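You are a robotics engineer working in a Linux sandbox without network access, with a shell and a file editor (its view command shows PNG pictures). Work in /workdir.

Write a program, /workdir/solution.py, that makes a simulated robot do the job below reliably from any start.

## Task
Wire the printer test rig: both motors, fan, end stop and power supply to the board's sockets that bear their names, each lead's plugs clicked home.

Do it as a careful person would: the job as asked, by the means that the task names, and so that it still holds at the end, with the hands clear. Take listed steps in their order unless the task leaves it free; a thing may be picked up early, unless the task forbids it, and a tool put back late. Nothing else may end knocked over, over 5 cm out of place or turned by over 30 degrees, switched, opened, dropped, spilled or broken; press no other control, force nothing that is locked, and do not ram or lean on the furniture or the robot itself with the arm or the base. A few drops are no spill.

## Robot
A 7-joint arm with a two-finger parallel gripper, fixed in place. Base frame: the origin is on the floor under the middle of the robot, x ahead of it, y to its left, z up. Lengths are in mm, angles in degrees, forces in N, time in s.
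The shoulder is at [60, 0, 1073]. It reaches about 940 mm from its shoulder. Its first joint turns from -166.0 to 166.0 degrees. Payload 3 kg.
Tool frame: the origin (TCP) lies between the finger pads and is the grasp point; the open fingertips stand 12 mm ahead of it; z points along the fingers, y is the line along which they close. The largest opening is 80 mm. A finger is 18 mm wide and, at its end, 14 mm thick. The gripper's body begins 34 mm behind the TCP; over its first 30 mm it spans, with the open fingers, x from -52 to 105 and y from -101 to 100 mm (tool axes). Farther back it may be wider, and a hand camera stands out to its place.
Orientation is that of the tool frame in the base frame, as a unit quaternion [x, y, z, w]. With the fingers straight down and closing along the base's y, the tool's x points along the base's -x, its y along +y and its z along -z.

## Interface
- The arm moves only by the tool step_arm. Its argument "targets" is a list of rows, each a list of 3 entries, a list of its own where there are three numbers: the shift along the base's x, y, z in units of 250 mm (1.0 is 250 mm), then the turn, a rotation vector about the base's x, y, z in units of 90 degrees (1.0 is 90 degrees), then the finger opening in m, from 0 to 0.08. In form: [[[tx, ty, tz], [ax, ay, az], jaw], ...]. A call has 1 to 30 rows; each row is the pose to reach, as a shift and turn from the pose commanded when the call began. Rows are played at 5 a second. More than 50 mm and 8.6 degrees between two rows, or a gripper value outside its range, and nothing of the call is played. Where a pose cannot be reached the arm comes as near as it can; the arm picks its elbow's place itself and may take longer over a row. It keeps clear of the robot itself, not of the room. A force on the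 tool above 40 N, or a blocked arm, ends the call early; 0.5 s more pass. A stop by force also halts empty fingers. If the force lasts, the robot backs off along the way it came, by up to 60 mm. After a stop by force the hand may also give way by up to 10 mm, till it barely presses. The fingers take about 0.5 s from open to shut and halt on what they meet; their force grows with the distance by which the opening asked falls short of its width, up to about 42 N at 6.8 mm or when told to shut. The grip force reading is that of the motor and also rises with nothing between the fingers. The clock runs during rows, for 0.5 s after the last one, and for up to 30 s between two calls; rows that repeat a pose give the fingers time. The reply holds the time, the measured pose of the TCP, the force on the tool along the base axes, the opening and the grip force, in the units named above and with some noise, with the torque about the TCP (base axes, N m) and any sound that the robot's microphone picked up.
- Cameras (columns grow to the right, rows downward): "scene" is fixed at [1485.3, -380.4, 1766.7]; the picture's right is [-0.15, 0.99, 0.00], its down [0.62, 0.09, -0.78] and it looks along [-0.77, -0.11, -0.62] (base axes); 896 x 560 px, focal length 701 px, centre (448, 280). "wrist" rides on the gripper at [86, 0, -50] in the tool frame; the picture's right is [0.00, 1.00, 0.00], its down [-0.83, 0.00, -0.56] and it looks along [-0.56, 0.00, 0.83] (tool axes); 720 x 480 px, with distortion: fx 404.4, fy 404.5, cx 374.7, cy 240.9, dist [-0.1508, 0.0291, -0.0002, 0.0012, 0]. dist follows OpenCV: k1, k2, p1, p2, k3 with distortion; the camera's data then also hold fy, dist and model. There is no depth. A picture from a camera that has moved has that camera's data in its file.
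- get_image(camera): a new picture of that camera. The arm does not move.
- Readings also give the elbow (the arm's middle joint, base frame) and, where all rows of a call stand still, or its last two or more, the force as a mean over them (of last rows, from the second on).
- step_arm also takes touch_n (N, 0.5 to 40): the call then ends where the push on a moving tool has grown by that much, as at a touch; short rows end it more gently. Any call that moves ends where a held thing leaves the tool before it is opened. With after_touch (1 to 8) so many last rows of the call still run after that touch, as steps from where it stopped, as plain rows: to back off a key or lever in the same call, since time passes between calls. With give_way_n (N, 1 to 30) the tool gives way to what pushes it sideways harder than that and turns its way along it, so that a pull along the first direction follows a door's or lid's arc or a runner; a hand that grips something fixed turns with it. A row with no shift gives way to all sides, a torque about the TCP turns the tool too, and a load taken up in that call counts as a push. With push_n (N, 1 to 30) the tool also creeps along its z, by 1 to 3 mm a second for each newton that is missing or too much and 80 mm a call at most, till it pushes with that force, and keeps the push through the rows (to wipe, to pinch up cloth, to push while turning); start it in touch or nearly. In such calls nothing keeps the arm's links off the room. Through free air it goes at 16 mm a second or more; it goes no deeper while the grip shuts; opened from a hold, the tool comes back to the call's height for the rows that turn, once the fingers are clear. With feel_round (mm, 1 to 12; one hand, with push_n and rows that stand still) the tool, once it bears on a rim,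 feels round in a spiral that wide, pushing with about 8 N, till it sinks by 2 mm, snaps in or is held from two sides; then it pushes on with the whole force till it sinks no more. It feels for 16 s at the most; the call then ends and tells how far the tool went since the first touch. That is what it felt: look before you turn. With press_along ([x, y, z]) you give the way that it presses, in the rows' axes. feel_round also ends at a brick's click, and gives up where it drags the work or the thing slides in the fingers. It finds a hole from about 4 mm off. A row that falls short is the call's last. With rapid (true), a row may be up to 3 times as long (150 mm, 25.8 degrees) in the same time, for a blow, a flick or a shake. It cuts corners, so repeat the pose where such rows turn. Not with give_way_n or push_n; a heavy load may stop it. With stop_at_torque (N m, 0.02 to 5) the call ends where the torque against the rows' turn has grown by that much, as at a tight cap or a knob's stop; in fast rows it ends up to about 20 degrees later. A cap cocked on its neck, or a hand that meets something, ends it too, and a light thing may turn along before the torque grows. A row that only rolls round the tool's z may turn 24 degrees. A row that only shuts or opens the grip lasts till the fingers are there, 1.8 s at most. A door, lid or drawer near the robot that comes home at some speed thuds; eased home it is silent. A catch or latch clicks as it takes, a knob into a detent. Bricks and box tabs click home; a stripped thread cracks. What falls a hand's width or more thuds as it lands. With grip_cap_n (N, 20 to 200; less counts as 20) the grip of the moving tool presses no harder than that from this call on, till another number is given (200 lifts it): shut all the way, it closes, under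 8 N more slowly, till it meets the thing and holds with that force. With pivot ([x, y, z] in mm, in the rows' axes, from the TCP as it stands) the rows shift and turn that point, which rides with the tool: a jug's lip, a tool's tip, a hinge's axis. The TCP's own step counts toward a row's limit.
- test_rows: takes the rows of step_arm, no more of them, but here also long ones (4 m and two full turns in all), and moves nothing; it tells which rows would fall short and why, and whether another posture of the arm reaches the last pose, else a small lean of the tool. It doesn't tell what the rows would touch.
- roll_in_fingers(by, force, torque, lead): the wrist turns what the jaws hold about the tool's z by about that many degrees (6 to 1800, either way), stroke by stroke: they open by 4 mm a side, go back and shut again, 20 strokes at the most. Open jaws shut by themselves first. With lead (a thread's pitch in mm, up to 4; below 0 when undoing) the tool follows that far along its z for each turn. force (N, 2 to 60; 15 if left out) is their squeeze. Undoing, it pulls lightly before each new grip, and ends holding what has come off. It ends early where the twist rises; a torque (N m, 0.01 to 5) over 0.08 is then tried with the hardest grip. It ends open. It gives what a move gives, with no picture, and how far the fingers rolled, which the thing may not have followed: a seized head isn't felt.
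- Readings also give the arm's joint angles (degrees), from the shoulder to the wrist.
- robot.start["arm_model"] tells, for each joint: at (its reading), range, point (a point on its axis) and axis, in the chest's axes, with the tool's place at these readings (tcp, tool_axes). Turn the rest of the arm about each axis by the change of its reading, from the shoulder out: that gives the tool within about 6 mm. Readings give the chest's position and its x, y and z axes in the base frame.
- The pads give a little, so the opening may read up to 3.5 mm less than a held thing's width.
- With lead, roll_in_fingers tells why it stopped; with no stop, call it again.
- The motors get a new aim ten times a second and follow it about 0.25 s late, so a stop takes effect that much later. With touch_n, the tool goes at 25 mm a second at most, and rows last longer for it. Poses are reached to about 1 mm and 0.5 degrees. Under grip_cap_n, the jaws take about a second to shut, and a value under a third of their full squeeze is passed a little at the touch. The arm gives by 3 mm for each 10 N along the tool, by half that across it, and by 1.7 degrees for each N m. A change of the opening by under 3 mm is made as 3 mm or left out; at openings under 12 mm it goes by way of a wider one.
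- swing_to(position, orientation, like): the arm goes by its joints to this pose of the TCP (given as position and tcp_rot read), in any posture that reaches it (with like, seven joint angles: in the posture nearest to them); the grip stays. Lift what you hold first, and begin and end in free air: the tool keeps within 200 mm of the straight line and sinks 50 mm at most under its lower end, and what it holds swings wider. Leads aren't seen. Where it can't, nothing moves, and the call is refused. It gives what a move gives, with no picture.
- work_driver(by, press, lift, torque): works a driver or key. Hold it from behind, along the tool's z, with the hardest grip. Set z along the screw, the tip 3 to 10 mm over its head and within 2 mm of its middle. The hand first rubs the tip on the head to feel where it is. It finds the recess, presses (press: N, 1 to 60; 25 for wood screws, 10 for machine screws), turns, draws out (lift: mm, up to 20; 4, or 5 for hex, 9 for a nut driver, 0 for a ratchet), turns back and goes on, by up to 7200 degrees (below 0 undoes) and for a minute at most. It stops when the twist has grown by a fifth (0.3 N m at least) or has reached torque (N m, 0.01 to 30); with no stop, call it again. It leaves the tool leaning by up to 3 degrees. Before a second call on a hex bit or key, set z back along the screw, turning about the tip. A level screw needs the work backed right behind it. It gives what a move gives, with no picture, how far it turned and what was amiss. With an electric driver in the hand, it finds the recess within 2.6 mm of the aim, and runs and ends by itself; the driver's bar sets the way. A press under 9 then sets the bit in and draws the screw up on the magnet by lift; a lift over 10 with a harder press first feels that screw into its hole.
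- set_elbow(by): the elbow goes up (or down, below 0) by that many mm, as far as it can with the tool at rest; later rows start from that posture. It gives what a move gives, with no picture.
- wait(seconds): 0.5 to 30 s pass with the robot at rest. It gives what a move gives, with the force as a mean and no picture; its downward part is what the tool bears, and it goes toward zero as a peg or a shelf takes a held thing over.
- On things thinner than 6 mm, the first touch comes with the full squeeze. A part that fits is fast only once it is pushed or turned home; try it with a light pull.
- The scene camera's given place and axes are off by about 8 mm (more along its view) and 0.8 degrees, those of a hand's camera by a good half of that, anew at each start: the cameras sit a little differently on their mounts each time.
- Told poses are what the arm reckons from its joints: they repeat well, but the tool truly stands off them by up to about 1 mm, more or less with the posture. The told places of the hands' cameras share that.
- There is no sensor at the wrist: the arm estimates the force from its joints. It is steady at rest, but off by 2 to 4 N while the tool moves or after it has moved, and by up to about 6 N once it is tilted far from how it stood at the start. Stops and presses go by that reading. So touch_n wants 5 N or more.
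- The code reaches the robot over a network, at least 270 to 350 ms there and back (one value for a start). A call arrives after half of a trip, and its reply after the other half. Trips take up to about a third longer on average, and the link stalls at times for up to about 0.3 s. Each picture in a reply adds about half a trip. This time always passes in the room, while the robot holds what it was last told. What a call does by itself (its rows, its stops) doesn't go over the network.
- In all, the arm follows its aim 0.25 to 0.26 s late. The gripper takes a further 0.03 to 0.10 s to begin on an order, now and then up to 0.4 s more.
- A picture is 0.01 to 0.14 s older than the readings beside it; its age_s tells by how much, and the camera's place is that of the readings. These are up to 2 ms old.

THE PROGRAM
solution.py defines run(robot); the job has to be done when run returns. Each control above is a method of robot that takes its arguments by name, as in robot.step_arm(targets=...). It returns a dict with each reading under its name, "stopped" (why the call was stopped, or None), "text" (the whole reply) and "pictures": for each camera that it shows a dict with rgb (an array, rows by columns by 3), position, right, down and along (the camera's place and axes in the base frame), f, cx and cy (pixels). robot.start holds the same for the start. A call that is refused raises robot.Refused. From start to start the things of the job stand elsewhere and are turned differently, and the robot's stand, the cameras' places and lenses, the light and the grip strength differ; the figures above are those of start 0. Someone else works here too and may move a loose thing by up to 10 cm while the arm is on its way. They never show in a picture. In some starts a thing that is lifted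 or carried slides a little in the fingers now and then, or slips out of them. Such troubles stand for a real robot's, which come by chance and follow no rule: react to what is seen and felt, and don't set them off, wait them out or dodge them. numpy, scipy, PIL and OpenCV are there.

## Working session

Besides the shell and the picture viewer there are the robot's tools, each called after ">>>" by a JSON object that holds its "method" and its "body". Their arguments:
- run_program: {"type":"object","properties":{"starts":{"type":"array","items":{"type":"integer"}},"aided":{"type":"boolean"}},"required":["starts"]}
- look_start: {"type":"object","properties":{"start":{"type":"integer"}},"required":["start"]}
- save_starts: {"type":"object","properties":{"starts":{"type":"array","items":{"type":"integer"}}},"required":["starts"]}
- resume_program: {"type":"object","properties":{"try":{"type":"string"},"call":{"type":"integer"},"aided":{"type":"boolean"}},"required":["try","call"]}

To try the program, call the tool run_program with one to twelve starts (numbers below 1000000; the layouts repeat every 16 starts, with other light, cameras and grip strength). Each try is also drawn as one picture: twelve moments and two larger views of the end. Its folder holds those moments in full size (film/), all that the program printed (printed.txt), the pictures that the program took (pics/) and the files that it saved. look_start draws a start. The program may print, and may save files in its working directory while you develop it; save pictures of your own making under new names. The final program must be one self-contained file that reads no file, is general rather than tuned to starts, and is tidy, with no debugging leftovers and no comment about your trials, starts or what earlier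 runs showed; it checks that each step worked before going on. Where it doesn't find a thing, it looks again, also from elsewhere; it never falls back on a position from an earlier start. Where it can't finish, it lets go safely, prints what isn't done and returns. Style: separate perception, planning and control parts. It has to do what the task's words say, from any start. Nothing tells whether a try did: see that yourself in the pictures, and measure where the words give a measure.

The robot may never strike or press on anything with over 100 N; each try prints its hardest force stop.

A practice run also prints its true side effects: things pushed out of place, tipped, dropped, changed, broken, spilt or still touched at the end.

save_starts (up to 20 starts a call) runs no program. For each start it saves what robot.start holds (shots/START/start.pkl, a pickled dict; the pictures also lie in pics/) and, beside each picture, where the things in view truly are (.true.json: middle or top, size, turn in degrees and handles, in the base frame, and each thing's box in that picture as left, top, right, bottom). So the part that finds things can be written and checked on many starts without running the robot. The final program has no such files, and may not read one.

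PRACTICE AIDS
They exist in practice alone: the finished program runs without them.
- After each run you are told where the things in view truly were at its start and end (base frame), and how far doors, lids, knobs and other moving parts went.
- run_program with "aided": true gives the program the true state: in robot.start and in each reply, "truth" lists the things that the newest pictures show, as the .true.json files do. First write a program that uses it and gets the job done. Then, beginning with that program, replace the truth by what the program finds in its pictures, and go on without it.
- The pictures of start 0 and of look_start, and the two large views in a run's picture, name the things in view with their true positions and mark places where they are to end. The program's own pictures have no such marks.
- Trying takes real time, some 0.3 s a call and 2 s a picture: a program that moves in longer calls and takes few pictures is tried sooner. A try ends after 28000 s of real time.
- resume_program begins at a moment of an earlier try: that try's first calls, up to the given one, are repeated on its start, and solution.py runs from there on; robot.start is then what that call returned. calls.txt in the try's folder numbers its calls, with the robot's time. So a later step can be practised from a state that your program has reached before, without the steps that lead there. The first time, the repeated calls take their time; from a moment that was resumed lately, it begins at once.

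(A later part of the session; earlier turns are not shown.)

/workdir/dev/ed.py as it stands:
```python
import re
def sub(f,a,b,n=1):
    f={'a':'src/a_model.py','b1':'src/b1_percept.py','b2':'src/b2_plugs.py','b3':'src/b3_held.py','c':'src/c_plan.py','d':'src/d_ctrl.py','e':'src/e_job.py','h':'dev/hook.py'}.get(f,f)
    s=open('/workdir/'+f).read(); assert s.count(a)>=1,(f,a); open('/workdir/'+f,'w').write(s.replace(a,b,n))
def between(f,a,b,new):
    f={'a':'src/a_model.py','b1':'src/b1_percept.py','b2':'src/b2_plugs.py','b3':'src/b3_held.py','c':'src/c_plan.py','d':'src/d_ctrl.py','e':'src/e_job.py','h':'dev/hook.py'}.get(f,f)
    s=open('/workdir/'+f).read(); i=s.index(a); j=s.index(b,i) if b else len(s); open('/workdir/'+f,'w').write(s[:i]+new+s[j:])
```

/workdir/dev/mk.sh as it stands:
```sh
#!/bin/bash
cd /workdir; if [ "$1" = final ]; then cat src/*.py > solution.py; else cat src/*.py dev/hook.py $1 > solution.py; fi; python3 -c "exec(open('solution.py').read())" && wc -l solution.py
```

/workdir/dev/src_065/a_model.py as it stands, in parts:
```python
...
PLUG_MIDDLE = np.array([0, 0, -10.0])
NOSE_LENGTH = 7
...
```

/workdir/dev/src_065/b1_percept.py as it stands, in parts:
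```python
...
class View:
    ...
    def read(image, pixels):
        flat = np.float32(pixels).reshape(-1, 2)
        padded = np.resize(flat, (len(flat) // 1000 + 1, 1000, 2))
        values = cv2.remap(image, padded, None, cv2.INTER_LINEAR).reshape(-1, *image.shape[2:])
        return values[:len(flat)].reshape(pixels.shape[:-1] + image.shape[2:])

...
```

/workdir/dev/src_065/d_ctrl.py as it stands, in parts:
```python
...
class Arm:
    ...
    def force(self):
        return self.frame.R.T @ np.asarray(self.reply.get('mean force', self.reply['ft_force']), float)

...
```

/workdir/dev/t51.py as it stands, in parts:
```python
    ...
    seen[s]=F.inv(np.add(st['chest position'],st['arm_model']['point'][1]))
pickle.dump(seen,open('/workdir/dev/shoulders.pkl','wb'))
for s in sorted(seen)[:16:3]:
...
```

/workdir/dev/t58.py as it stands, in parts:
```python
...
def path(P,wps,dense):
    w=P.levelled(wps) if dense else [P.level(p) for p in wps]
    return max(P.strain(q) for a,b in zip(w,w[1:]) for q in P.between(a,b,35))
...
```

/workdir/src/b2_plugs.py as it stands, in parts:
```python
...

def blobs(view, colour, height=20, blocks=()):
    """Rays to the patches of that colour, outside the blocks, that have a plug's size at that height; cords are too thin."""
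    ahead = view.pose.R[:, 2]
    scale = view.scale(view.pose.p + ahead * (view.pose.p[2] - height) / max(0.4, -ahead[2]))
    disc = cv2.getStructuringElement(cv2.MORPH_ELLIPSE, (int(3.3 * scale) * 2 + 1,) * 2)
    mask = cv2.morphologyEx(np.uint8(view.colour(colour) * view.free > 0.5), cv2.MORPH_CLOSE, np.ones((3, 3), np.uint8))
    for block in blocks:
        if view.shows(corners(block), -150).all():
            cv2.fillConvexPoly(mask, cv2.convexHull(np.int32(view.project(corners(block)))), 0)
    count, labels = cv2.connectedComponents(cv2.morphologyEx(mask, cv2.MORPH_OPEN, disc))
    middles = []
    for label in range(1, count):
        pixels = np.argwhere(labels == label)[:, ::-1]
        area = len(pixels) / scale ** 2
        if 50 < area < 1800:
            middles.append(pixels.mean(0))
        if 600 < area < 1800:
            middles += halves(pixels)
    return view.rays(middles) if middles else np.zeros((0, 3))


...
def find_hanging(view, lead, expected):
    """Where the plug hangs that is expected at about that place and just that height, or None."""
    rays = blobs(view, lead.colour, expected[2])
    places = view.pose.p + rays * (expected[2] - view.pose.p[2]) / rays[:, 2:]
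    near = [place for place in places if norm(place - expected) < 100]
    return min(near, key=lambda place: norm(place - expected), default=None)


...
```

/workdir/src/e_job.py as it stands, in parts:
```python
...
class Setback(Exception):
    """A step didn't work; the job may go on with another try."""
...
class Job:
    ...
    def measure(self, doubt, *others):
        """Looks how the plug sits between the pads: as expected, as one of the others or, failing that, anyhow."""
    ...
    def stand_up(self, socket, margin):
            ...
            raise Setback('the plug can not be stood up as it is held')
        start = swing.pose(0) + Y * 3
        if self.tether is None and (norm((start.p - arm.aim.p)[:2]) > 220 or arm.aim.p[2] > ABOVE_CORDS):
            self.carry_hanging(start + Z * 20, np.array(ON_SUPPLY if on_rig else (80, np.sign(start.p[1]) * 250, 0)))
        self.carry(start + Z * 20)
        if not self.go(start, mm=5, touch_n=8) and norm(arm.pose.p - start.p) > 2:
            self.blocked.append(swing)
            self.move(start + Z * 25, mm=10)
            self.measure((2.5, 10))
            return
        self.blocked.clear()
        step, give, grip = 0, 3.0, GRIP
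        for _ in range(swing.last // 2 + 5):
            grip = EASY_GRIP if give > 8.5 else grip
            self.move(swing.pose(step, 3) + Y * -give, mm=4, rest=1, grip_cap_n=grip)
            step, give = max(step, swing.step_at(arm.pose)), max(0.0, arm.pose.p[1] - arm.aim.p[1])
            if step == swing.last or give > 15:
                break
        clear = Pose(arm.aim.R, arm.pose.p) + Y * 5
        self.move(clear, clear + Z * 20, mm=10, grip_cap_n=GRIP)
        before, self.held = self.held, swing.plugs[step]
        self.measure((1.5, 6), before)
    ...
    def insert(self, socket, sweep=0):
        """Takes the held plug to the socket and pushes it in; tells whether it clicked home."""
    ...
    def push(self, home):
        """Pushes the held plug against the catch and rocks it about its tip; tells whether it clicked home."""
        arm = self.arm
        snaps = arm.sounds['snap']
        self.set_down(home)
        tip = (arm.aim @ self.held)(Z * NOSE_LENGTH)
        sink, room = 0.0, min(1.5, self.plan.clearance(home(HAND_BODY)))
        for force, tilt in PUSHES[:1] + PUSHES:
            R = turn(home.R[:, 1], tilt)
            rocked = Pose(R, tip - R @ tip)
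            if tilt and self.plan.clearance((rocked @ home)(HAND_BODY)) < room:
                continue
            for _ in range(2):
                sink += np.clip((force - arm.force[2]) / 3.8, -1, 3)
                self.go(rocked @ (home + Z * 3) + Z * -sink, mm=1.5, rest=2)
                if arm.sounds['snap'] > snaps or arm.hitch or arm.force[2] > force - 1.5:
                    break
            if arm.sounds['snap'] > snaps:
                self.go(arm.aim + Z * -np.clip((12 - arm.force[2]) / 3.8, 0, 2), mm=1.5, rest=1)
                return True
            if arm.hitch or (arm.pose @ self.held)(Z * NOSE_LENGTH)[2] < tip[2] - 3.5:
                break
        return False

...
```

View /workdir/v/a.png

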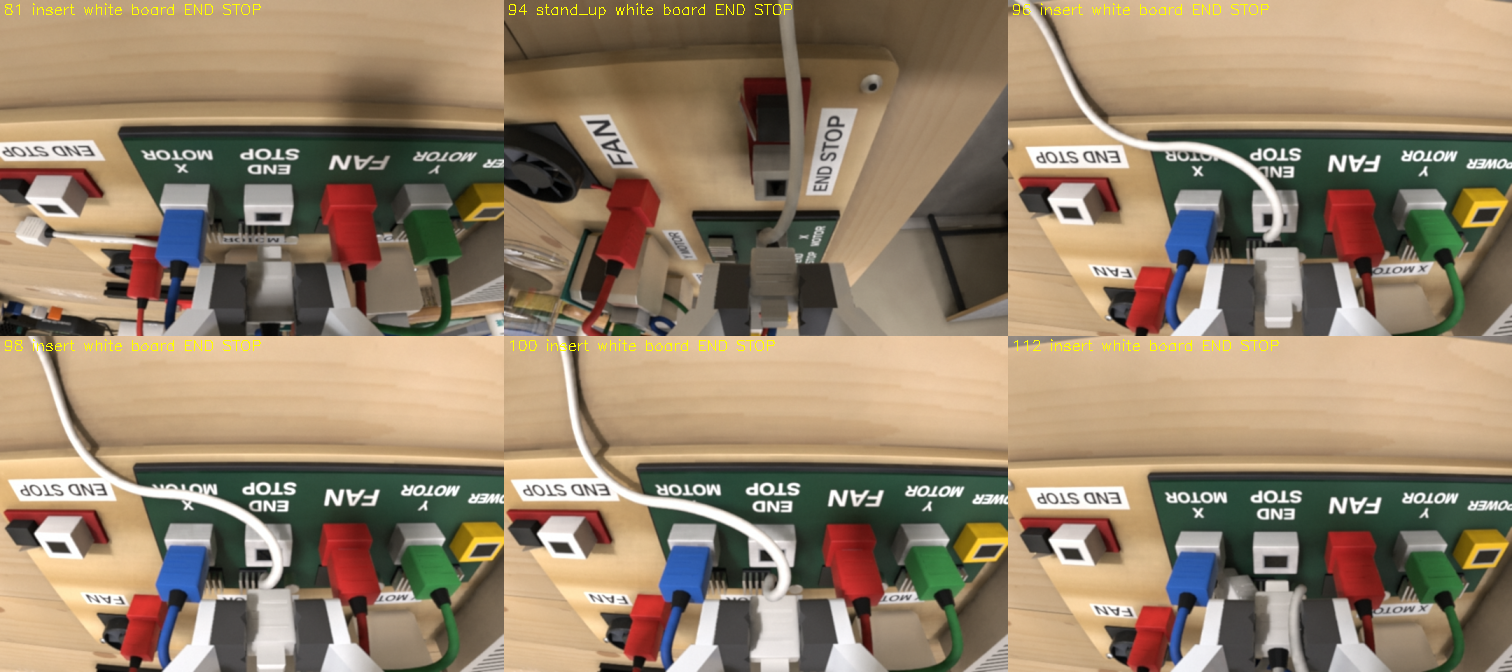

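```bash
cd /workdir; cat > dev/t64.py <<'EOF'
import glob,re
from collections import Counter
n=Counter()
for d in sorted(glob.glob('/workdir/runs/04[5-9]_*')+glob.glob('/workdir/runs/05[0-6]_*')+glob.glob('/workdir/runs/065_*')):
    step=''
    for l in open(d+'/printed.txt'):
        m=re.match(r'\[\d+\|\d+\] (\w+ \w+)',l)
        if m: step=m[1]
        m=re.match(r' +#(\d+) held .* sc (.*?) w ',l)
        if m:
            s=max(float(x.split('@')[0]) for x in m[2].split()); n[step.split()[0],round(s,1)]+=1
            if s<=0.36: print(d[-12:],step,l.strip()[:150])
print(sorted(n.items()))
EOF
python3 dev/t64.py
```

```text
/047_start33 pick red #33 held [2.6 7.9] 81 sc 0.30 w 16 exp [2.6 7.9] 81 true [2.6 7. ] [79, 101]
/047_start41 pick white #104 held [2.9 7.1] 77 sc 0.30 w 15 exp [2.9 7.1] 77 true [5.1 6.8] [76, 104]
/047_start45 pick blue #75 held [3.4 5.9] 76 sc 0.33 w 16 exp [2.4 6.9] 79 true [4.5 5.7] [77, 103]
/047_start47 pick blue #69 held [3.  9.1] 78 sc 0.30 w 15 exp [3.  9.1] 78 true [4.  9.2] [79, 101]
/048_start49 pick red #53 held [2.8 7.4] 90 sc 0.30 w 17 exp [2.8 7.4] 90 true [3.3 7.4] [67, 93]
/048_start55 pick white #84 held [ 2.9 10.8] 92 sc 0.30 w 10 exp [ 2.9 10.8] 92 true [ 7.7 11.6] [76, 90]
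/048_start56 pick green #33 held [3.6 9.6] 78 sc 0.30 w 17 exp [3.6 9.6] 78 true [8.  8.5] [112, 85]
/048_start56 insert green #35 held [-5.2 21.4] -6 sc 0.30@-6 0.30@10 0.30@50 0.30@90 w 15 exp [-5.2 21.4] -6 true [-4.6 21.5] [-7, -5]
/048_start58 pick blue #74 held [3.4 8.9] 86 sc 0.30 w 16 exp [3.4 8.9] 86 true [6.  7.9] [85, 95]
/048_start60 insert white #83 held [-9.1 12.6] 12 sc 0.30@12 0.36@10 0.30@50 0.30@90 w 15 exp [-9.1 12.6] 12 true [-9.9 12.1] [13, 11]
/048_start61 pick white #126 held [ 3.7 13.7] 69 sc 0.30 w 15 exp [ 3.7 13.7] 69 true [ 3.4 14.1] [74, 107]
/049_start71 pick white #84 held [ 4.2 11.2] 82 sc 0.30 w 17 exp [ 4.2 11.2] 82 true [ 2.8 11.5] [85, 116]
/049_start74 pick green #9 held [2.7 8. ] 88 sc 0.30 w 16 exp [2.7 8. ] 88 true [1.7 4.8] [90, 90]
/049_start77 pick white #99 held [2.8 6.2] 89 sc 0.30 w 17 exp [2.8 6.2] 89 true [3.1 5.4] [90, 90]
/050_start87 pick red #56 held [2.  7.6] 59 sc 0.30 w 17 exp [2.  7.6] 59 true [1.5 6.9] [58, 122]
/050_start87 pick white #81 held [2.7 9.2] 81 sc 0.30 w 16 exp [2.7 9.2] 81 true [8.5 9.4] [89, 107]
/050_start90 pick red #64 held [ 3.1 13.3] 99 sc 0.30 w 15 exp [ 3.1 13.3] 99 true [ 2.  13.8] [98, 98]
/051_start82 pick red #55 held [ 4.6 15.8] 91 sc 0.30 w 15 exp [ 4.6 15.8] 91 true [12.2 14.9] [75, 87]
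/051_start86 stand_up yellow #95 held [-1.2  7.3] 15 sc 0.30@15 0.30@79 0.30@10 0.30@50 0.30@90 w 15 exp [-1.2  7.3] 15 true [-5.5 13.3] [9, 33]
/051_start89 stand_up yellow #103 held [-2.7 10. ] 15 sc 0.30@15 0.30@84 0.30@10 0.30@50 0.30@90 w 15 exp [-2.7 10. ] 15 true [-5.4 16. ] [20, 22]
052_start128 pick blue #257 held [ 3.2 13. ] 77 sc 0.30 w 15 exp [ 3.2 13. ] 77 true [ 1.8 13.8] [88, 92]
052_start129 pick green #9 held [2.5 8.8] 96 sc 0.30 w 15 exp [2.5 8.8] 96 true [5.1 4.6] [98, 98]
052_start131 pick blue #68 held [2.6 9.6] 99 sc 0.30 w 16 exp [2.6 9.6] 99 true [ 1.5 10.1] [98, 82]
052_start131 stand_up blue #69 held [2.6 9.6] 99 sc 0.30 w 16 exp [2.6 9.6] 99 true [ 1.9 11.3] [99, -15]
056_start141 pick blue #37 held [ 3.5 15.9] 97 sc 0.30 w 10 exp [ 3.5 15.9] 97 true [ 5.1 16.4] [96, 89]
056_start141 pick white #93 held [2.5 8.3] 64 sc 0.30 w 16 exp [2.5 8.3] 64 true [2.  8.1] [65, 115]
056_start142 insert white #78 held [-3.5  8.6] 25 sc 0.30@25 0.30@10 0.30@50 0.30@90 w 15 exp [-3.5  8.6] 25 true [-5.4  9.8] [27, 23]
056_start144 pick red #154 held [ 2.4 12.5] 70 sc 0.30 w 15 exp [ 2.4 12.5] 70 true [ 9.3 13.5] [67, 73]
056_start144 pick white #240 held [ 3.5 10. ] 67 sc 0.30 w 10 exp [ 3.5 10. ] 67 true [ 3.8 12.1] [13, -13]
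065_start145 pick red #56 held [1.8 9.4] 76 sc 0.36 w 15 exp [2.6 9.4] 74 true [2.2 9.5] [77, 103]
065_start145 pick yellow #116 held [2.1 9.3] 64 sc 0.30 w 16 exp [2.1 9.3] 64 true [5.1 9.1] [113, 67]
065_start300 pick white #86 held [2.3 9.2] 74 sc 0.30 w 10 exp [2.3 9.2] 74 true [-0.2 10. ] [57, 93]
065_start305 pick white #80 held [3.4 7.9] 91 sc 0.30 w 15 exp [3.4 7.9] 91 true [6.5 8. ] [91, 89]
065_start340 pick white #83 held [4.2 6.6] 87 sc 0.30 w 15 exp [4.2 6.6] 87 true [5.1 7.5] [91, 89]
065_start348 pick white #92 held [4.2 8.5] 90 sc 0.30 w 15 exp [4.2 8.5] 90 true [ 2.3 10.6] [70, 70]
065_start348 insert white #96 held [-3.  13.1] -1 sc 0.30@-1 0.30@10 0.30@50 0.30@90 w 15 exp [-3.  13.1] -1 true [-6.5 12.9] [-2, 0]
065_start348 insert white #98 held [-3.1 10.4] 4 sc 0.30@4 0.30@10 0.33@66 0.30@90 w 15 exp [-3.1 10.4] 4 true [-5.1 10. ] [3, 5]
065_start348 insert white #101 held [-2.4  7. ] 18 sc 0.30@18 0.30@10 0.30@50 0.30@90 w 15 exp [-2.4  7. ] 18 true [-4.5  4.7] [18, 28]
[(('insert', 0.3), 5), (('insert', 0.4), 12), (('insert', 0.5), 110), (('insert', 0.6), 244), (('insert', 0.7), 318), (('insert', 0.8), 136), (('insert', 0.9), 2), (('pick', 0.3), 28), (('pick', 0.4), 21), (('pick', 0.5), 68), (('pick', 0.6), 201), (('pick', 0.7), 282), (('pick', 0.8), 183), (('pick', 0.9), 10), (('stand_up', 0.3), 3), (('stand_up', 0.4), 10), (('stand_up', 0.5), 118), (('stand_up', 0.6), 231), (('stand_up', 0.7), 293), (('stand_up', 0.8), 180), (('stand_up', 0.9), 10), (('unplug', 0.4), 1), (('unplug', 0.5), 6), (('unplug', 0.6), 12), (('unplug', 0.7), 18), (('unplug', 0.8), 7)]
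```

```bash
cd /workdir; cat src/c_plan.py
```

```text
# ======================================================================================================
# Planning
# ======================================================================================================

Grasp = namedtuple('Grasp', 'pose approach opening width held cost')
Wall = namedtuple('Wall', 'point height')
Posture = namedtuple('Posture', 'azimuth stretch bend twist')

STAND_ANGLES = (25, 21, 17, 13, 9, 5)           # between the fingers and a plug that has been stood up
READY = 11                                      # how far off that angle a plug still goes in with ease
STEEPEST = 105                                  # the greatest angle from which it can be stood up
OVERSHOOT = 2                                   # makes up for the pads' give while a plug is stood up
LEAST_HOOK = 3.2                                # how far at least its nose has to reach down behind the wall
LEAST_BEND = 16                                 # with a straighter wrist the arm's last joints wind up
MOST_CANT = (23, 33)                            # beyond it the pads jam on a plug's edges: across its width, its thickness
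BODY_MARGIN = 3
APPROACH = 45                                   # the length of the straight way in to a grasp
DRAG = 45                                       # how far a plug is drawn over the bench to free it
FREE_BENCH = (-70, 150)                         # from where to where along x a plug may be drawn
PINCH_OPENING = 14                              # the fingers' opening round a cord
HOPELESS = 20                                   # the cost of a grasp that only serves to move a plug
SHALLOW = 80                                    # mm2: with less of a plug between the pads, that is all a grasp does
ON_SUPPLY = (105, 141, 41)
# Level places within a cord's length of each socket, where the lead's other plug can wait.
PARKING = {
    'board Y MOTOR': [ON_SUPPLY], 'Y MOTOR': [(70, -205, 0)],
    'board FAN': [(98, 146, 41)], 'FAN': [(75, -230, 0)],
    'board POWER': [(70, 225, 0), ON_SUPPLY], 'POWER SUPPLY': [(65, 235, 0)],
    'board X MOTOR': [(85, -230, 0), (30, -230, 0)], 'X MOTOR': [(85, 150, 41)],
    'board END STOP': [(80, -218, 0), (30, -212, 0)], 'END STOP': [(60, -250, 0)],
}
GRASP_ANGLES = np.array(list(itertools.product(range(0, 360, 10), (-30, -20, -10, 0, 8, 16, 24, 32), range(-24, 25, 8))))
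GRASP_TURNS = np.array([hand_turn(*angles) for angles in GRASP_ANGLES])


def hand_body_points():
    grow = np.array([[-BODY_MARGIN], [BODY_MARGIN]])
    rim = np.concatenate([np.linspace(a, b, 8) for a, b in zip(CAMERA_OUTLINE, CAMERA_OUTLINE[1:])])
    camera = [np.c_[rim[:, 0] + 1, np.full(len(rim), y), rim[:, 1] + BODY_MARGIN] for y in (-15, -5, 5, 15)]
    return np.concatenate([skin(b + grow, step) for b, step in zip(HAND_BLOCKS, (9, 10, 25))] + camera)


HAND_BODY = hand_body_points()


def hand_points(opening):
    return np.concatenate([skin(b, 4.6) for b in finger_blocks(opening)] + [HAND_BODY])


def plug_points(lead):
    return np.concatenate([skin(PLUG_BODY, 5), skin(nose_box(lead), 4)])


def upright(angle, across=0):
    """The best pose in the tool frame for a plug that is held across its width (0) or its thickness (1)."""
    R = turn(Y, angle) @ turn(Z, 0 if across else 90)
    return Pose(R, [-1, 0, 8] - R @ PLUG_MIDDLE)


def winding(pose, tether):
    """How far a cord has to go round the fingers from the held plug to the place where it is fast."""
    return 0.0 if tether is None else wrap(heading(tether - pose.p) - hand_angles(pose.R)[0])


def swivel(held, degrees):
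    """A held plug after a small turn by a push on its nose: it turns about a point behind the pads' patch."""
    R = turn(Y, degrees)
    centre = pad_patch(held)[0] - Z * 3
    return Pose(R, centre - R @ centre) @ held


class Swing:
    """How the hand turns a held plug about its nose, which is hooked behind a wall that looks along y."""

    def __init__(self, lead, held, goal, wall, lean, margin):
        self.wall, self.lean, self.turns, self.tips, self.plugs = wall, lean, [], [], []
        nose = corners(nose_box(lead))[1::2]
        tip = nose[np.argmax(held(nose) @ turn(Y, stand_angle(held)) @ X)]
        start, end = stand_angle(held), goal - OVERSHOOT
        self.depth = 6.0
        for angle in np.linspace(start, end, max(2, int((start - end) / 4) + 2)):
            R = hand_turn(90, np.interp(angle - end, (0, 50), (min(lean, end + 6), lean)))
            held = swivel(held, angle - stand_angle(held))
            self.turns.append(R)
            self.plugs.append(held)
            self.tips.append(held(tip) * [1, 0, 1])
            _, ahead, above = R @ (PAD[1] * [1, 0, 1] - self.tips[-1])
            self.depth = min(self.depth, wall.height - np.ptp(held(nose) @ R[2]), above - margin if ahead < 0.5 else np.inf)
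        self.depth = max(self.depth, LEAST_HOOK)
        self.last = len(self.turns) - 1

    def pose(self, step, ahead=0):
        """The hand's pose that pushes the plug on by some steps, yet stays as low as the step that it is at."""
        k = min(step + ahead, self.last)
        R = self.turns[k]
        aside, down = R @ self.tips[k], R @ self.tips[step] + Z * self.depth
        return Pose(R, self.wall.point - [*aside[:2], down[2]])

    def step_at(self, pose):
        """How many steps the wall must have turned the plug with the hand at that pose."""
        return max(0, int((pose(self.tips)[:, 1] < self.wall.point[1] + 0.4).sum()) - 1)


class Planner:
    """Knows what stands where and what the arm reaches; works out poses and ways for the hand."""

    def __init__(self, shoulder):
        self.shoulder = shoulder
        self.plugged = set()

    # ---- room and reach

    def clearance(self, points):
        """The least distance from the points to the bench, the rig and the plugs that are in."""
        blocks = [BENCH, *PARTS.values(), *BEHIND_RIG]
        for name in self.plugged:
            blocks += [box(-5.5, 5.5, -8, 8, 0, 20) + SOCKETS[name].top, box(-3, 3, -3, 3, 20, 29) + SOCKETS[name].top]
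        points = points[points[:, 2] < 130]
        if not len(points):
            return 30.0
        low, high = points.min(0) - 30, points.max(0) + 30
        near = [b for b in blocks if (b[0] < high).all() and (b[1] > low).all()]
        return min([30.0] + [box_distance(points[points[:, 2] < b[1, 2] + 30], b).min(initial=30) for b in near])

    def yaw_middle(self, p):
        """The hand's yaw at which its last joint is in the middle of its range."""
        return heading(p - self.shoulder) - TWIST_MIDDLE

    def posture(self, pose):
        """With the elbow up: the wrist's bearing and distance from the shoulder, its bend and the last joint."""
        along = pose.R[:, 2]
        flange = pose.p - HAND_LENGTH * along - self.shoulder
        forearm, first = flange, None
        for _ in range(4):
            outward = forearm - along * (forearm @ along)
            wrist = flange - WRIST_OFFSET * outward / norm(outward)
            stretch, azimuth = norm(wrist), heading(wrist)
            d = np.clip(stretch, 100, UPPER_ARM + FOREARM - 1)
            at_wrist = np.arccos((d * d + FOREARM ** 2 - UPPER_ARM ** 2) / (2 * d * FOREARM))
            slope = np.arcsin(wrist[2] / stretch) - at_wrist - np.radians(FOREARM_OFFSET)
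            forearm = np.r_[wrist[:2] / norm(wrist[:2]) * np.cos(slope), np.sin(slope)]
            bend = np.degrees(np.arccos(forearm @ along))
            first = first or Posture(azimuth, stretch, 0.0, wrap(azimuth - hand_angles(pose.R)[0], TWIST_MIDDLE))
            if bend < 12 or forearm @ outward < 0:
                return first._replace(bend=bend * np.sign(forearm @ outward))
        twist = np.degrees(np.arctan2(outward @ pose.R[:, 1], -outward @ pose.R[:, 0]))
        return Posture(azimuth, stretch, bend, wrap(twist, TWIST_MIDDLE))

    def strain(self, pose):
        """Under 0 where the arm takes the pose with ease, over 1 where it can't."""
        _, stretch, bend, twist = self.posture(pose)
        return max((stretch - 692) / 20, (250 - stretch) / 25, (LEAST_BEND - bend) / 30, (abs(twist - TWIST_MIDDLE) - 145) / 14)

    def eased(self, pose):
        """The pose, leaning as much more as the reach asks, or as much less as keeps the wrist bent."""
        across = turn(Z, heading(pose.p - self.shoulder)) @ Y
        leaning = [Pose(turn(across, -more) @ pose.R, pose.p) for more in sorted(range(-48, 41, 4), key=abs)]
        return next((pose for pose in leaning if self.strain(pose) <= 0), None) or min(leaning, key=self.strain)

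    def level(self, pose):
        """The pose with the fingers as nearly straight down as the arm takes with ease; high up, drawn within reach."""
        R, outward = hand_turn(hand_angles(pose.R)[0]), turn(Z, heading(pose.p - self.shoulder)) @ X
        level = self.eased(Pose(R, pose.p))
        while level.p[2] > 250 and self.posture(level).stretch > 708:
            level = self.eased(Pose(R, level.p - outward * 20))
        return level

    def tipped(self, place):
        """The hand's pose at that place with its back, the side away from the camera, well down."""
        return self.eased(Pose(hand_turn(90, -55), place))

    def levelled(self, waypoints):
        """The waypoints and enough poses between them, all level, so that the lean follows the hand's turning."""
        legs = zip(waypoints, waypoints[1:])
        return [self.level(pose) for pose in waypoints[:1] + [pose for a, b in legs for pose in self.between(a, b, 250, 40)]]

    def plain_joints(self, pose):
        """About the joint angles for that pose with the elbow up and the shoulder not wound."""
        azimuth, _, bend, twist = self.posture(pose)
        return [azimuth, 0, 0, 110, 0, bend, twist]

    def plug_angle(self, socket, across=0):
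        """The stand angle with which a plug that is so held is best brought to that socket; it may turn out steeper."""
        def cost(angle):
            home = seated(socket) @ upright(angle).inv
            strain = max(0.0, self.strain(Pose(hand_turn(0, angle), home.p)))
            return strain + (not self.insertions(upright(angle - READY), socket))

        def cramped(angle):
            return sum(not self.insertions(upright(angle + more, 1), socket) for more in (3, 8))

        best = min(STAND_ANGLES, key=cost)
        return min(STAND_ANGLES[STAND_ANGLES.index(best):], key=cramped) if across else best

    def takes(self, socket, across):
        """Whether there is room for the hand at that socket with a plug that is so held."""
        return bool(self.insertions(upright(self.plug_angle(socket, across) + 3, across), socket))

    def stands(self, held, socket):
        """Whether the held plug needs no more standing up for that socket."""
        over = stand_angle(held) - self.plug_angle(socket, held_across(held))
        return over < 4 or (over <= READY and bool(self.insertions(held, socket)))

    def between(self, a, b, mm=45.0, degrees=8.0):
        """Poses from a (not included) to b, which keep the last joint within its range."""
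        ends = [hand_angles(pose.R) for pose in (a, b)]
        for angles, pose in zip(ends, (a, b)):
            angles[0] = wrap(angles[0], self.yaw_middle(pose.p - HAND_LENGTH * pose.R[:, 2]))
        change = ends[1] - ends[0]
        swing = np.hypot(abs(change[0]) + abs(change[2]), change[1])
        n = max(1, int(np.ceil(max(norm(b.p - a.p) / mm, swing / degrees))))
        return [Pose(hand_turn(*(ends[0] + change * k / n)), a.p + (b.p - a.p) * k / n) for k in range(1, n + 1)]

    def way(self, start, goal, points, least=0.0, margin=8.0):
        """Waypoints up, across and down, no higher than it takes to keep the points clear."""
        for z in np.arange(max(least, min(start.p[2], goal.p[2])), 300, 10):
            a, b = (pose + Z * max(0, z - pose.p[2]) for pose in (start, goal))
            if all(self.clearance(pose(points)) >= margin for pose in self.between(a, b, 15, 10)):
                return [a, b, goal]
        return [start, goal]

    def view(self, target, distance, yaw=0.0, lean=0.0):
        """The hand's pose that has the target in the middle of its picture; it leans as its reach asks."""
        turns = [hand_turn(yaw, lean + more) for more in sorted(range(-30, 41, 5), key=abs)]
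        poses = [Pose(R, np.asarray(target, float) - R @ (CAMERA_AT + distance * CAMERA_ALONG)) for R in turns]
        return min(poses, key=lambda pose: max(0.0, self.strain(pose)))

    def tether(self, lead):
        """Where the lead's cord is fast, if one of its plugs is in."""
        for name in (lead.board, lead.device):
            if name in self.plugged:
                return seated(name)([0, 0, PLUG_RELIEF[0, 2]])
        return None

    def under_cord(self, place):
        """Whether the cord of a wired lead may run over that place, where a finger would hook it."""
        runs = [np.linspace(SOCKETS[lead.board].top, SOCKETS[lead.device].top, 12)
                for lead in LEADS if {lead.board, lead.device} <= self.plugged]
        return any(norm((points - place)[:, :2], axis=1).min() < 45 for points in runs)

    # ---- picking

    def grasp(self, plug, mates, others, socket, missed):
        """The best way to pick that plug for that socket, or None.

        It keeps clear of its mates, the plugs beside it; it shuns the other points of leads and the missed grasps.
        """
        goals = [self.plug_angle(socket, across) for across in (0, 1)]
        narrow = 4.0 if self.takes(socket, 1) else HOPELESS
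        choices = []
        for (_, lean, roll), R in zip(GRASP_ANGLES, turn(Z, heading(-plug.R[:, 2])) @ GRASP_TURNS):
            held = Pose(R.T @ plug.R)
            across = held_across(held)
            skew = np.degrees(np.arccos(min(1.0, abs(held.R[1, across]))))
            angle = stand_angle(held)
            canted = np.degrees(np.arctan2(abs(held.R[1, 1 - across]), abs(held.R[1, across])))
            if skew > 38 or canted > MOST_CANT[across] or abs(angle) > 125:
                continue
            work = 1.5 + max(0, angle - 90) / 5 if goals[across] < angle < STEEPEST else HOPELESS
            if abs(angle - goals[across]) < READY:
                work = 0.0
            work += sum(4 for pose in missed if norm(pose.p - plug.p) < 25 and norm(pose.R - R) < 0.4)
            choices.append((work + (skew / 12) ** 2 + abs(lean) / 30 + abs(roll) / 10 + narrow * across, R, across, skew))
        best = None
        for cost, R, across, skew in sorted(choices, key=lambda choice: choice[0]):
            if best and cost >= best.cost:
                break
            width = 2 * PLUG_BODY[1, across]
            for spare, more in ((12, 0.0), (6, 1.0)):
                grasp = self.grasp_with(plug, R, width, width + spare + skew / 3, others)
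                if grasp and (not best or cost + more + grasp.cost < best.cost) and self.clears(grasp, mates):
                    best = grasp._replace(cost=cost + more + grasp.cost)
        return best

    @staticmethod
    def clears(grasp, plugs):
        """Whether the fingers pass those plugs on their way to the grasp, and shut without them."""
        reach = grasp.opening / 2 + PAD[1, 1]
        swept = box(PAD[0, 0], PAD[1, 0], -reach, reach, -60, PAD[1, 2])
        return all(box_distance((grasp.pose.inv @ plug)(skin(PLUG_BODY, 3)), swept).min() > 0 for plug in plugs)

    def grasp_with(self, plug, R, width, opening, others=np.zeros((0, 3))):
        """The deepest grasp with the hand so turned; its cost is that of its flaws."""
        angle = stand_angle(Pose(R.T @ plug.R))
        sideways = R @ turn(Y, angle - 90 * np.sign(angle)) @ Z
        pose = Pose(R, plug([0, 0, -13]) - R[:, 2] * 6.3)
        if self.strain(pose) > 1:
            return None
        hand = hand_points(opening)
        for _ in range(7):
            missing = 1.0 - self.clearance(pose(hand))
            if missing < 0.05:
                break
            pose = pose + R[:, 2] * -max(0.4, missing)
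        held = self.squared(pose.inv @ plug)
        area = pad_patch(held)[1]
        if missing >= 0.05 or area < 35:
            return None
        for approach in (sideways, R[:, 2]):
            if min(self.clearance((pose + approach * -back)(hand)) for back in (8, 18, 30, APPROACH)) >= 0.9:
                between = box(-10, 10, -opening / 2 - 15, opening / 2 + 15, -25, 16)
                in_the_way = (box_distance(pose.inv(others), between) < 0).sum()
                cost = max(0, 140 - area) / 12 + 2 * max(0, self.strain(pose)) + min(8, np.sqrt(in_the_way))
                return Grasp(pose, approach, opening, width, held, cost + HOPELESS * (area < SHALLOW))
        return None

    def drags(self, plug, others, missed):
        """The ways to draw a plug from among the leads' other points under the shut fingertips: cost, first and last pose."""
        body, middle, hand = plug(skin(PLUG_BODY, 5)), plug(PLUG_MIDDLE), hand_points(0)
        for angle in range(0, 360, 20):
            way, steps = turn(Z, angle) @ X, np.linspace(0, DRAG, 4)
            top = np.r_[middle[:2], body[:, 2].max() + PAD[1, 2]]
            start = self.level(Pose(hand_turn(wrap(2 * angle) / 2), top + way * 3))
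            end = start + way * DRAG
            room = min(self.clearance(np.r_[body + Z * 3, start(hand)] + way * step) for step in steps)
            tried = any(norm(pose.p - start.p) < 7 for pose in missed)
            if room > 0 and not tried and self.strain(end) <= 1 and FREE_BENCH[0] < end.p[0] < FREE_BENCH[1]:
                crowd = sum((norm(others - middle - way * step, axis=1) < 24).sum() for step in steps[1:])
                yield crowd / 20 - self.clearance(end(hand) + Z * 30) + 5 * abs(way @ plug.R[:, 2]), start, end

    def pinch(self, stretches, leads, ends, missed):
        """The hand's pose that pinches one of those stretches of a cord, near an end and clear of the leads' points."""
        hand, found = hand_points(PINCH_OPENING), []
        between = box(-11, 11, -PINCH_OPENING / 2 - 15, PINCH_OPENING / 2 + 15, -60, 14)
        for (middle, along), side in itertools.product(stretches, (1, -1)):
            pose = self.level(Pose(hand_turn(heading(along * side)), middle))
            pose = pose + pose.R[:, 2] * -3
            for _ in range(4):
                pose = pose + pose.R[:, 2] * min(0.0, self.clearance(pose(hand)))
            depth = PAD[1, 2] - pose.inv(middle)[2]
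            if abs(along[2]) > 0.8 or depth < -1 or self.clearance(pose(hand)) < -0.3 or self.strain(pose) > 1:
                continue
            inside = leads[box_distance(pose.inv(leads), between) < 0]
            strays = (norm(np.cross(inside - middle, along), axis=1) > 5).sum()
            far = min([norm(middle - end) for end in ends], default=0)
            awkward = 2 * max(0, self.strain(pose)) + abs(hand_angles(pose.R)[0]) / 180
            tried = sum(norm(other.p - pose.p) < 15 for other in missed)
            cost = strays / 3 + far / 40 + max(0, 5 - depth) / 2 + awkward + HOPELESS * tried
            found.append((cost, pose))
        return min(found, key=lambda f: f[0])[1] if found else None

    def lay_down(self, points, held, spot, cord):
        """The hand's pose that has the held plug just over a spot: nearly lying, its tail to where its cord goes."""
        flat, yaw = float(np.clip(stand_angle(held) - 90, -30, 30)), heading(cord - spot)
        choices = sorted(itertools.product(range(-150, 151, 15), range(0, 61, 5)), key=lambda c: abs(c[0]) + 2 * c[1])
        poses = [Pose(hand_turn(yaw + aside, flat + more), spot) for aside, more in choices if flat + more <= 40]
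        lowered = []
        for pose in sorted(poses, key=lambda pose: max(0.0, self.strain(pose)))[:40]:
            pose = pose + (Z * 25 - pose.R @ held(PLUG_MIDDLE))
            for _ in range(6):
                pose = pose + Z * (1.5 - self.clearance(pose(points)))
            lowered.append(pose)
            if pose(held(corners(PLUG_BODY)))[:, 2].min() < spot[2] + 9:
                return pose
        return min(lowered, key=lambda pose: pose.p[2])

    @staticmethod
    def squared(held):
        """A plug's pose in the tool frame once the pads have closed on it."""
        across = held_across(held)
        axis = held.R[:, across] * np.sign(held.R[1, across])
        R = Rotation.align_vectors([Y], [axis])[0].as_matrix() @ held.R
        return Pose(R, held(PLUG_MIDDLE) * [1, 0, 1] - R @ PLUG_MIDDLE)

    # ---- standing a plug up between the pads

    def walls(self):
        """Upright faces of the rig that look to the left, over which the hand leans with a well bent wrist."""
        for name, socket in SOCKETS.items():
            if name not in self.plugged:
                yield Wall(socket.top + Y * 9.5, socket.height)
        yield Wall(np.r_[56, PARTS['supply'][1, 1:]], 30)

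    def swing(self, lead, held, socket, near, margin=2.2, blocked=()):
        """The best way to stand up a plug that is near that place for that socket, or None.

        The fingertips are to pass over the wall by the margin; swings like the blocked ones come last.
        """
        hand, goal, tether = hand_points(16), self.plug_angle(socket, held_across(held)), self.tether(lead)
        found = []
        for wall, lean in itertools.product(self.walls(), (48, 42, 36, 31)):
            slant = stand_angle(held) - lean
            if slant > 64 or (lean == 48 and slant < 48):
                continue
            swing = Swing(lead, held, goal, wall, lean, margin)
            start = swing.pose(0) + Y * 3
            poses = [start + Z * 15, swing.pose(swing.last)] + [swing.pose(k) for k in range(0, swing.last, 3)]
            wound = abs(winding(poses[1], tether))
            if tether is not None and norm((start.p - tether)[:2]) + wound / 4 > CORD_LENGTH - 55:
                continue
            strain = max(self.strain(pose) for pose in poses)
            poses += [swing.pose(k, 3) + Z * 1.5 for k in range(0, swing.last, 3)]
            swept = [(start @ held)(skin(PLUG_BODY, 5))] + [pose(hand) for pose in poses]
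            if strain > 1 or min(map(self.clearance, swept)) < 0.7:
                continue
            detour = norm((wall.point - near)[:2]) + (0 if tether is None else norm((wall.point - SOCKETS[socket].top)[:2]))
            cost = detour / 70 + max(0, slant - 45) / 5 + 6 - swing.depth + 3 * max(0, strain) + max(0, wound - 150) / 10
            cost += sum(4 + 4 * (lean >= other.lean) for other in blocked if norm(other.wall.point - wall.point) < 1)
            found.append((cost, swing))
        return min(found, key=lambda f: f[0])[1] if found else None

    def layings(self, lead):
        """The sockets that may take the lead's first plug, each with a place for the second one to wait; on the left first."""
        found, plugged = [], self.plugged
        for first, second in ((lead.board, lead.device), (lead.device, lead.board)):
            self.plugged = plugged - {second} | {first}
            if first == lead.board or self.swing(lead, upright(85) + [4, 0, -1.5], second, SOCKETS[first].top):
                found += [(first, np.array(spot, float)) for spot in PARKING[first]]
        self.plugged = plugged
        return sorted(found, key=lambda laying: laying[1][1] < 0)

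    # ---- plugging in

    def insertions(self, held, socket, tether=None):
        """The hand's poses with the held plug home in the socket, the best first."""
        centred = held + Y * -held(PLUG_MIDDLE)[1]
        hand = hand_points(abs(held.R[1]) @ [16, 11, 0] + 3)
        found = []
        for flip in (1, -1):
            pose = seated(socket, flip) @ centred.inv
            room = min(self.clearance((pose + Z * up)(hand)) for up in (0, 15))
            if room > -0.7 and self.clearance(pose(HAND_BODY)) > 0.5 and self.strain(pose) <= 1:
                cost = max(0, self.strain(pose)) + abs(hand_angles(pose.R)[0]) / 30 + abs(winding(pose, tether)) / 90
                found.append((cost, seated(socket, flip) @ held.inv))
        return [pose for _, pose in sorted(found, key=lambda f: f[0])]
```

```bash
cd /workdir; cat > dev/t65.py <<'EOF'
import glob,re
import numpy as np
from collections import Counter,defaultdict
n=defaultdict(list); byc=defaultdict(list); bys=defaultdict(list)
for d in sorted(glob.glob('/workdir/runs/04[7-9]_*')+glob.glob('/workdir/runs/05[0-6]_*')+glob.glob('/workdir/runs/065_*')):
    txt=open(d+'/printed.txt').read()
    for m in re.finditer(r'\] insert (\w+) ([A-Za-z ]+)\n +#(\d+) held \[ *(-?[\d.]+) +(-?[\d.]+) *\] (-?\d+) sc (.*?) w (\d+).*\n((?: .*\n)*)',txt):
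        ok='True grip' in m[9]; z=float(m[5]); n[int(z//2)*2].append(ok); byc[m[1],m[2].strip(),m[8] in('10','11')].append(ok)
        s=max(float(x.split('@')[0]) for x in m[7].split()); bys[round(s,1)].append(ok)
for k in sorted(n): print('z',k,len(n[k]),round(np.mean(n[k]),2))
for k in sorted(byc): print(k,len(byc[k]),round(np.mean(byc[k]),2))
for k in sorted(bys): print('score',k,len(bys[k]),round(np.mean(bys[k]),2))
EOF
python3 dev/t65.py
```

```text
z 0 1 0.0
z 2 1 0.0
z 4 3 1.0
z 6 76 0.93
z 8 388 0.96
z 10 205 0.95
z 12 66 0.89
z 14 22 0.77
z 16 13 0.92
z 18 5 0.8
z 20 1 0.0
('blue', 'X MOTOR', False) 73 0.95
('blue', 'X MOTOR', True) 3 0.67
('blue', 'board X MOTOR', False) 41 1.0
('blue', 'board X MOTOR', True) 40 0.88
('green', 'Y MOTOR', False) 73 0.96
('green', 'Y MOTOR', True) 1 1.0
('green', 'board Y MOTOR', False) 79 0.97
('red', 'FAN', False) 73 0.97
('red', 'FAN', True) 7 0.71
('red', 'board FAN', False) 82 0.95
('red', 'board FAN', True) 5 0.8
('white', 'END STOP', False) 51 0.96
('white', 'END STOP', True) 22 0.86
('white', 'board END STOP', False) 76 0.91
('yellow', 'POWER SUPPLY', False) 79 0.82
('yellow', 'POWER SUPPLY', True) 3 1.0
('yellow', 'board POWER', False) 73 1.0
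score 0.3 4 0.25
score 0.4 9 0.89
score 0.5 102 0.87
score 0.6 229 0.95
score 0.7 306 0.95
score 0.8 129 0.95
score 0.9 2 1.0
```

```bash
cd /workdir; cat > /tmp/e2.py <<'EOF'
import sys; sys.path.insert(0,'/workdir/dev')
from ed import *
sub('b2','''def blobs(view, colour, height=20, blocks=()):''','''def blobs(view, colour, height=20, blocks=(), largest=1800):''')
sub('b2','''        if 50 < area < 1800:
            middles.append(pixels.mean(0))
        if 600 < area < 1800:''','''        if 50 < area < largest:
            middles.append(pixels.mean(0))
        if 600 < area < largest:''')
sub('b2','''    """Where the plug hangs that is expected at about that place and just that height, or None."""
    rays = blobs(view, lead.colour, expected[2])
''','''    """Where the plug hangs that is expected at about that place and height, or None; one that hangs short looks too big."""
    rays = blobs(view, lead.colour, expected[2], largest=460)
''')
sub('e','''            if arm.hitch or (arm.pose @ self.held)(Z * NOSE_LENGTH)[2] < tip[2] - 3.5:
                break''','''            if arm.hitch or arm.force[2] > force + 9 or (arm.pose @ self.held)(Z * NOSE_LENGTH)[2] < tip[2] - 3.5:
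                break''')
sub('e','''        self.measure((2.5, 10))
        return False

    def sweep''','''        self.measure((2.5, 10))
        if self.held(PLUG_MIDDLE)[2] < 3.5:
            raise Setback('the plug has slid back between the pads')
        return False

    def sweep''')
EOF
python3 /tmp/e2.py; dev/mk.sh; awk 'length>128' src/*.py
```

```text
2167 solution.py
```

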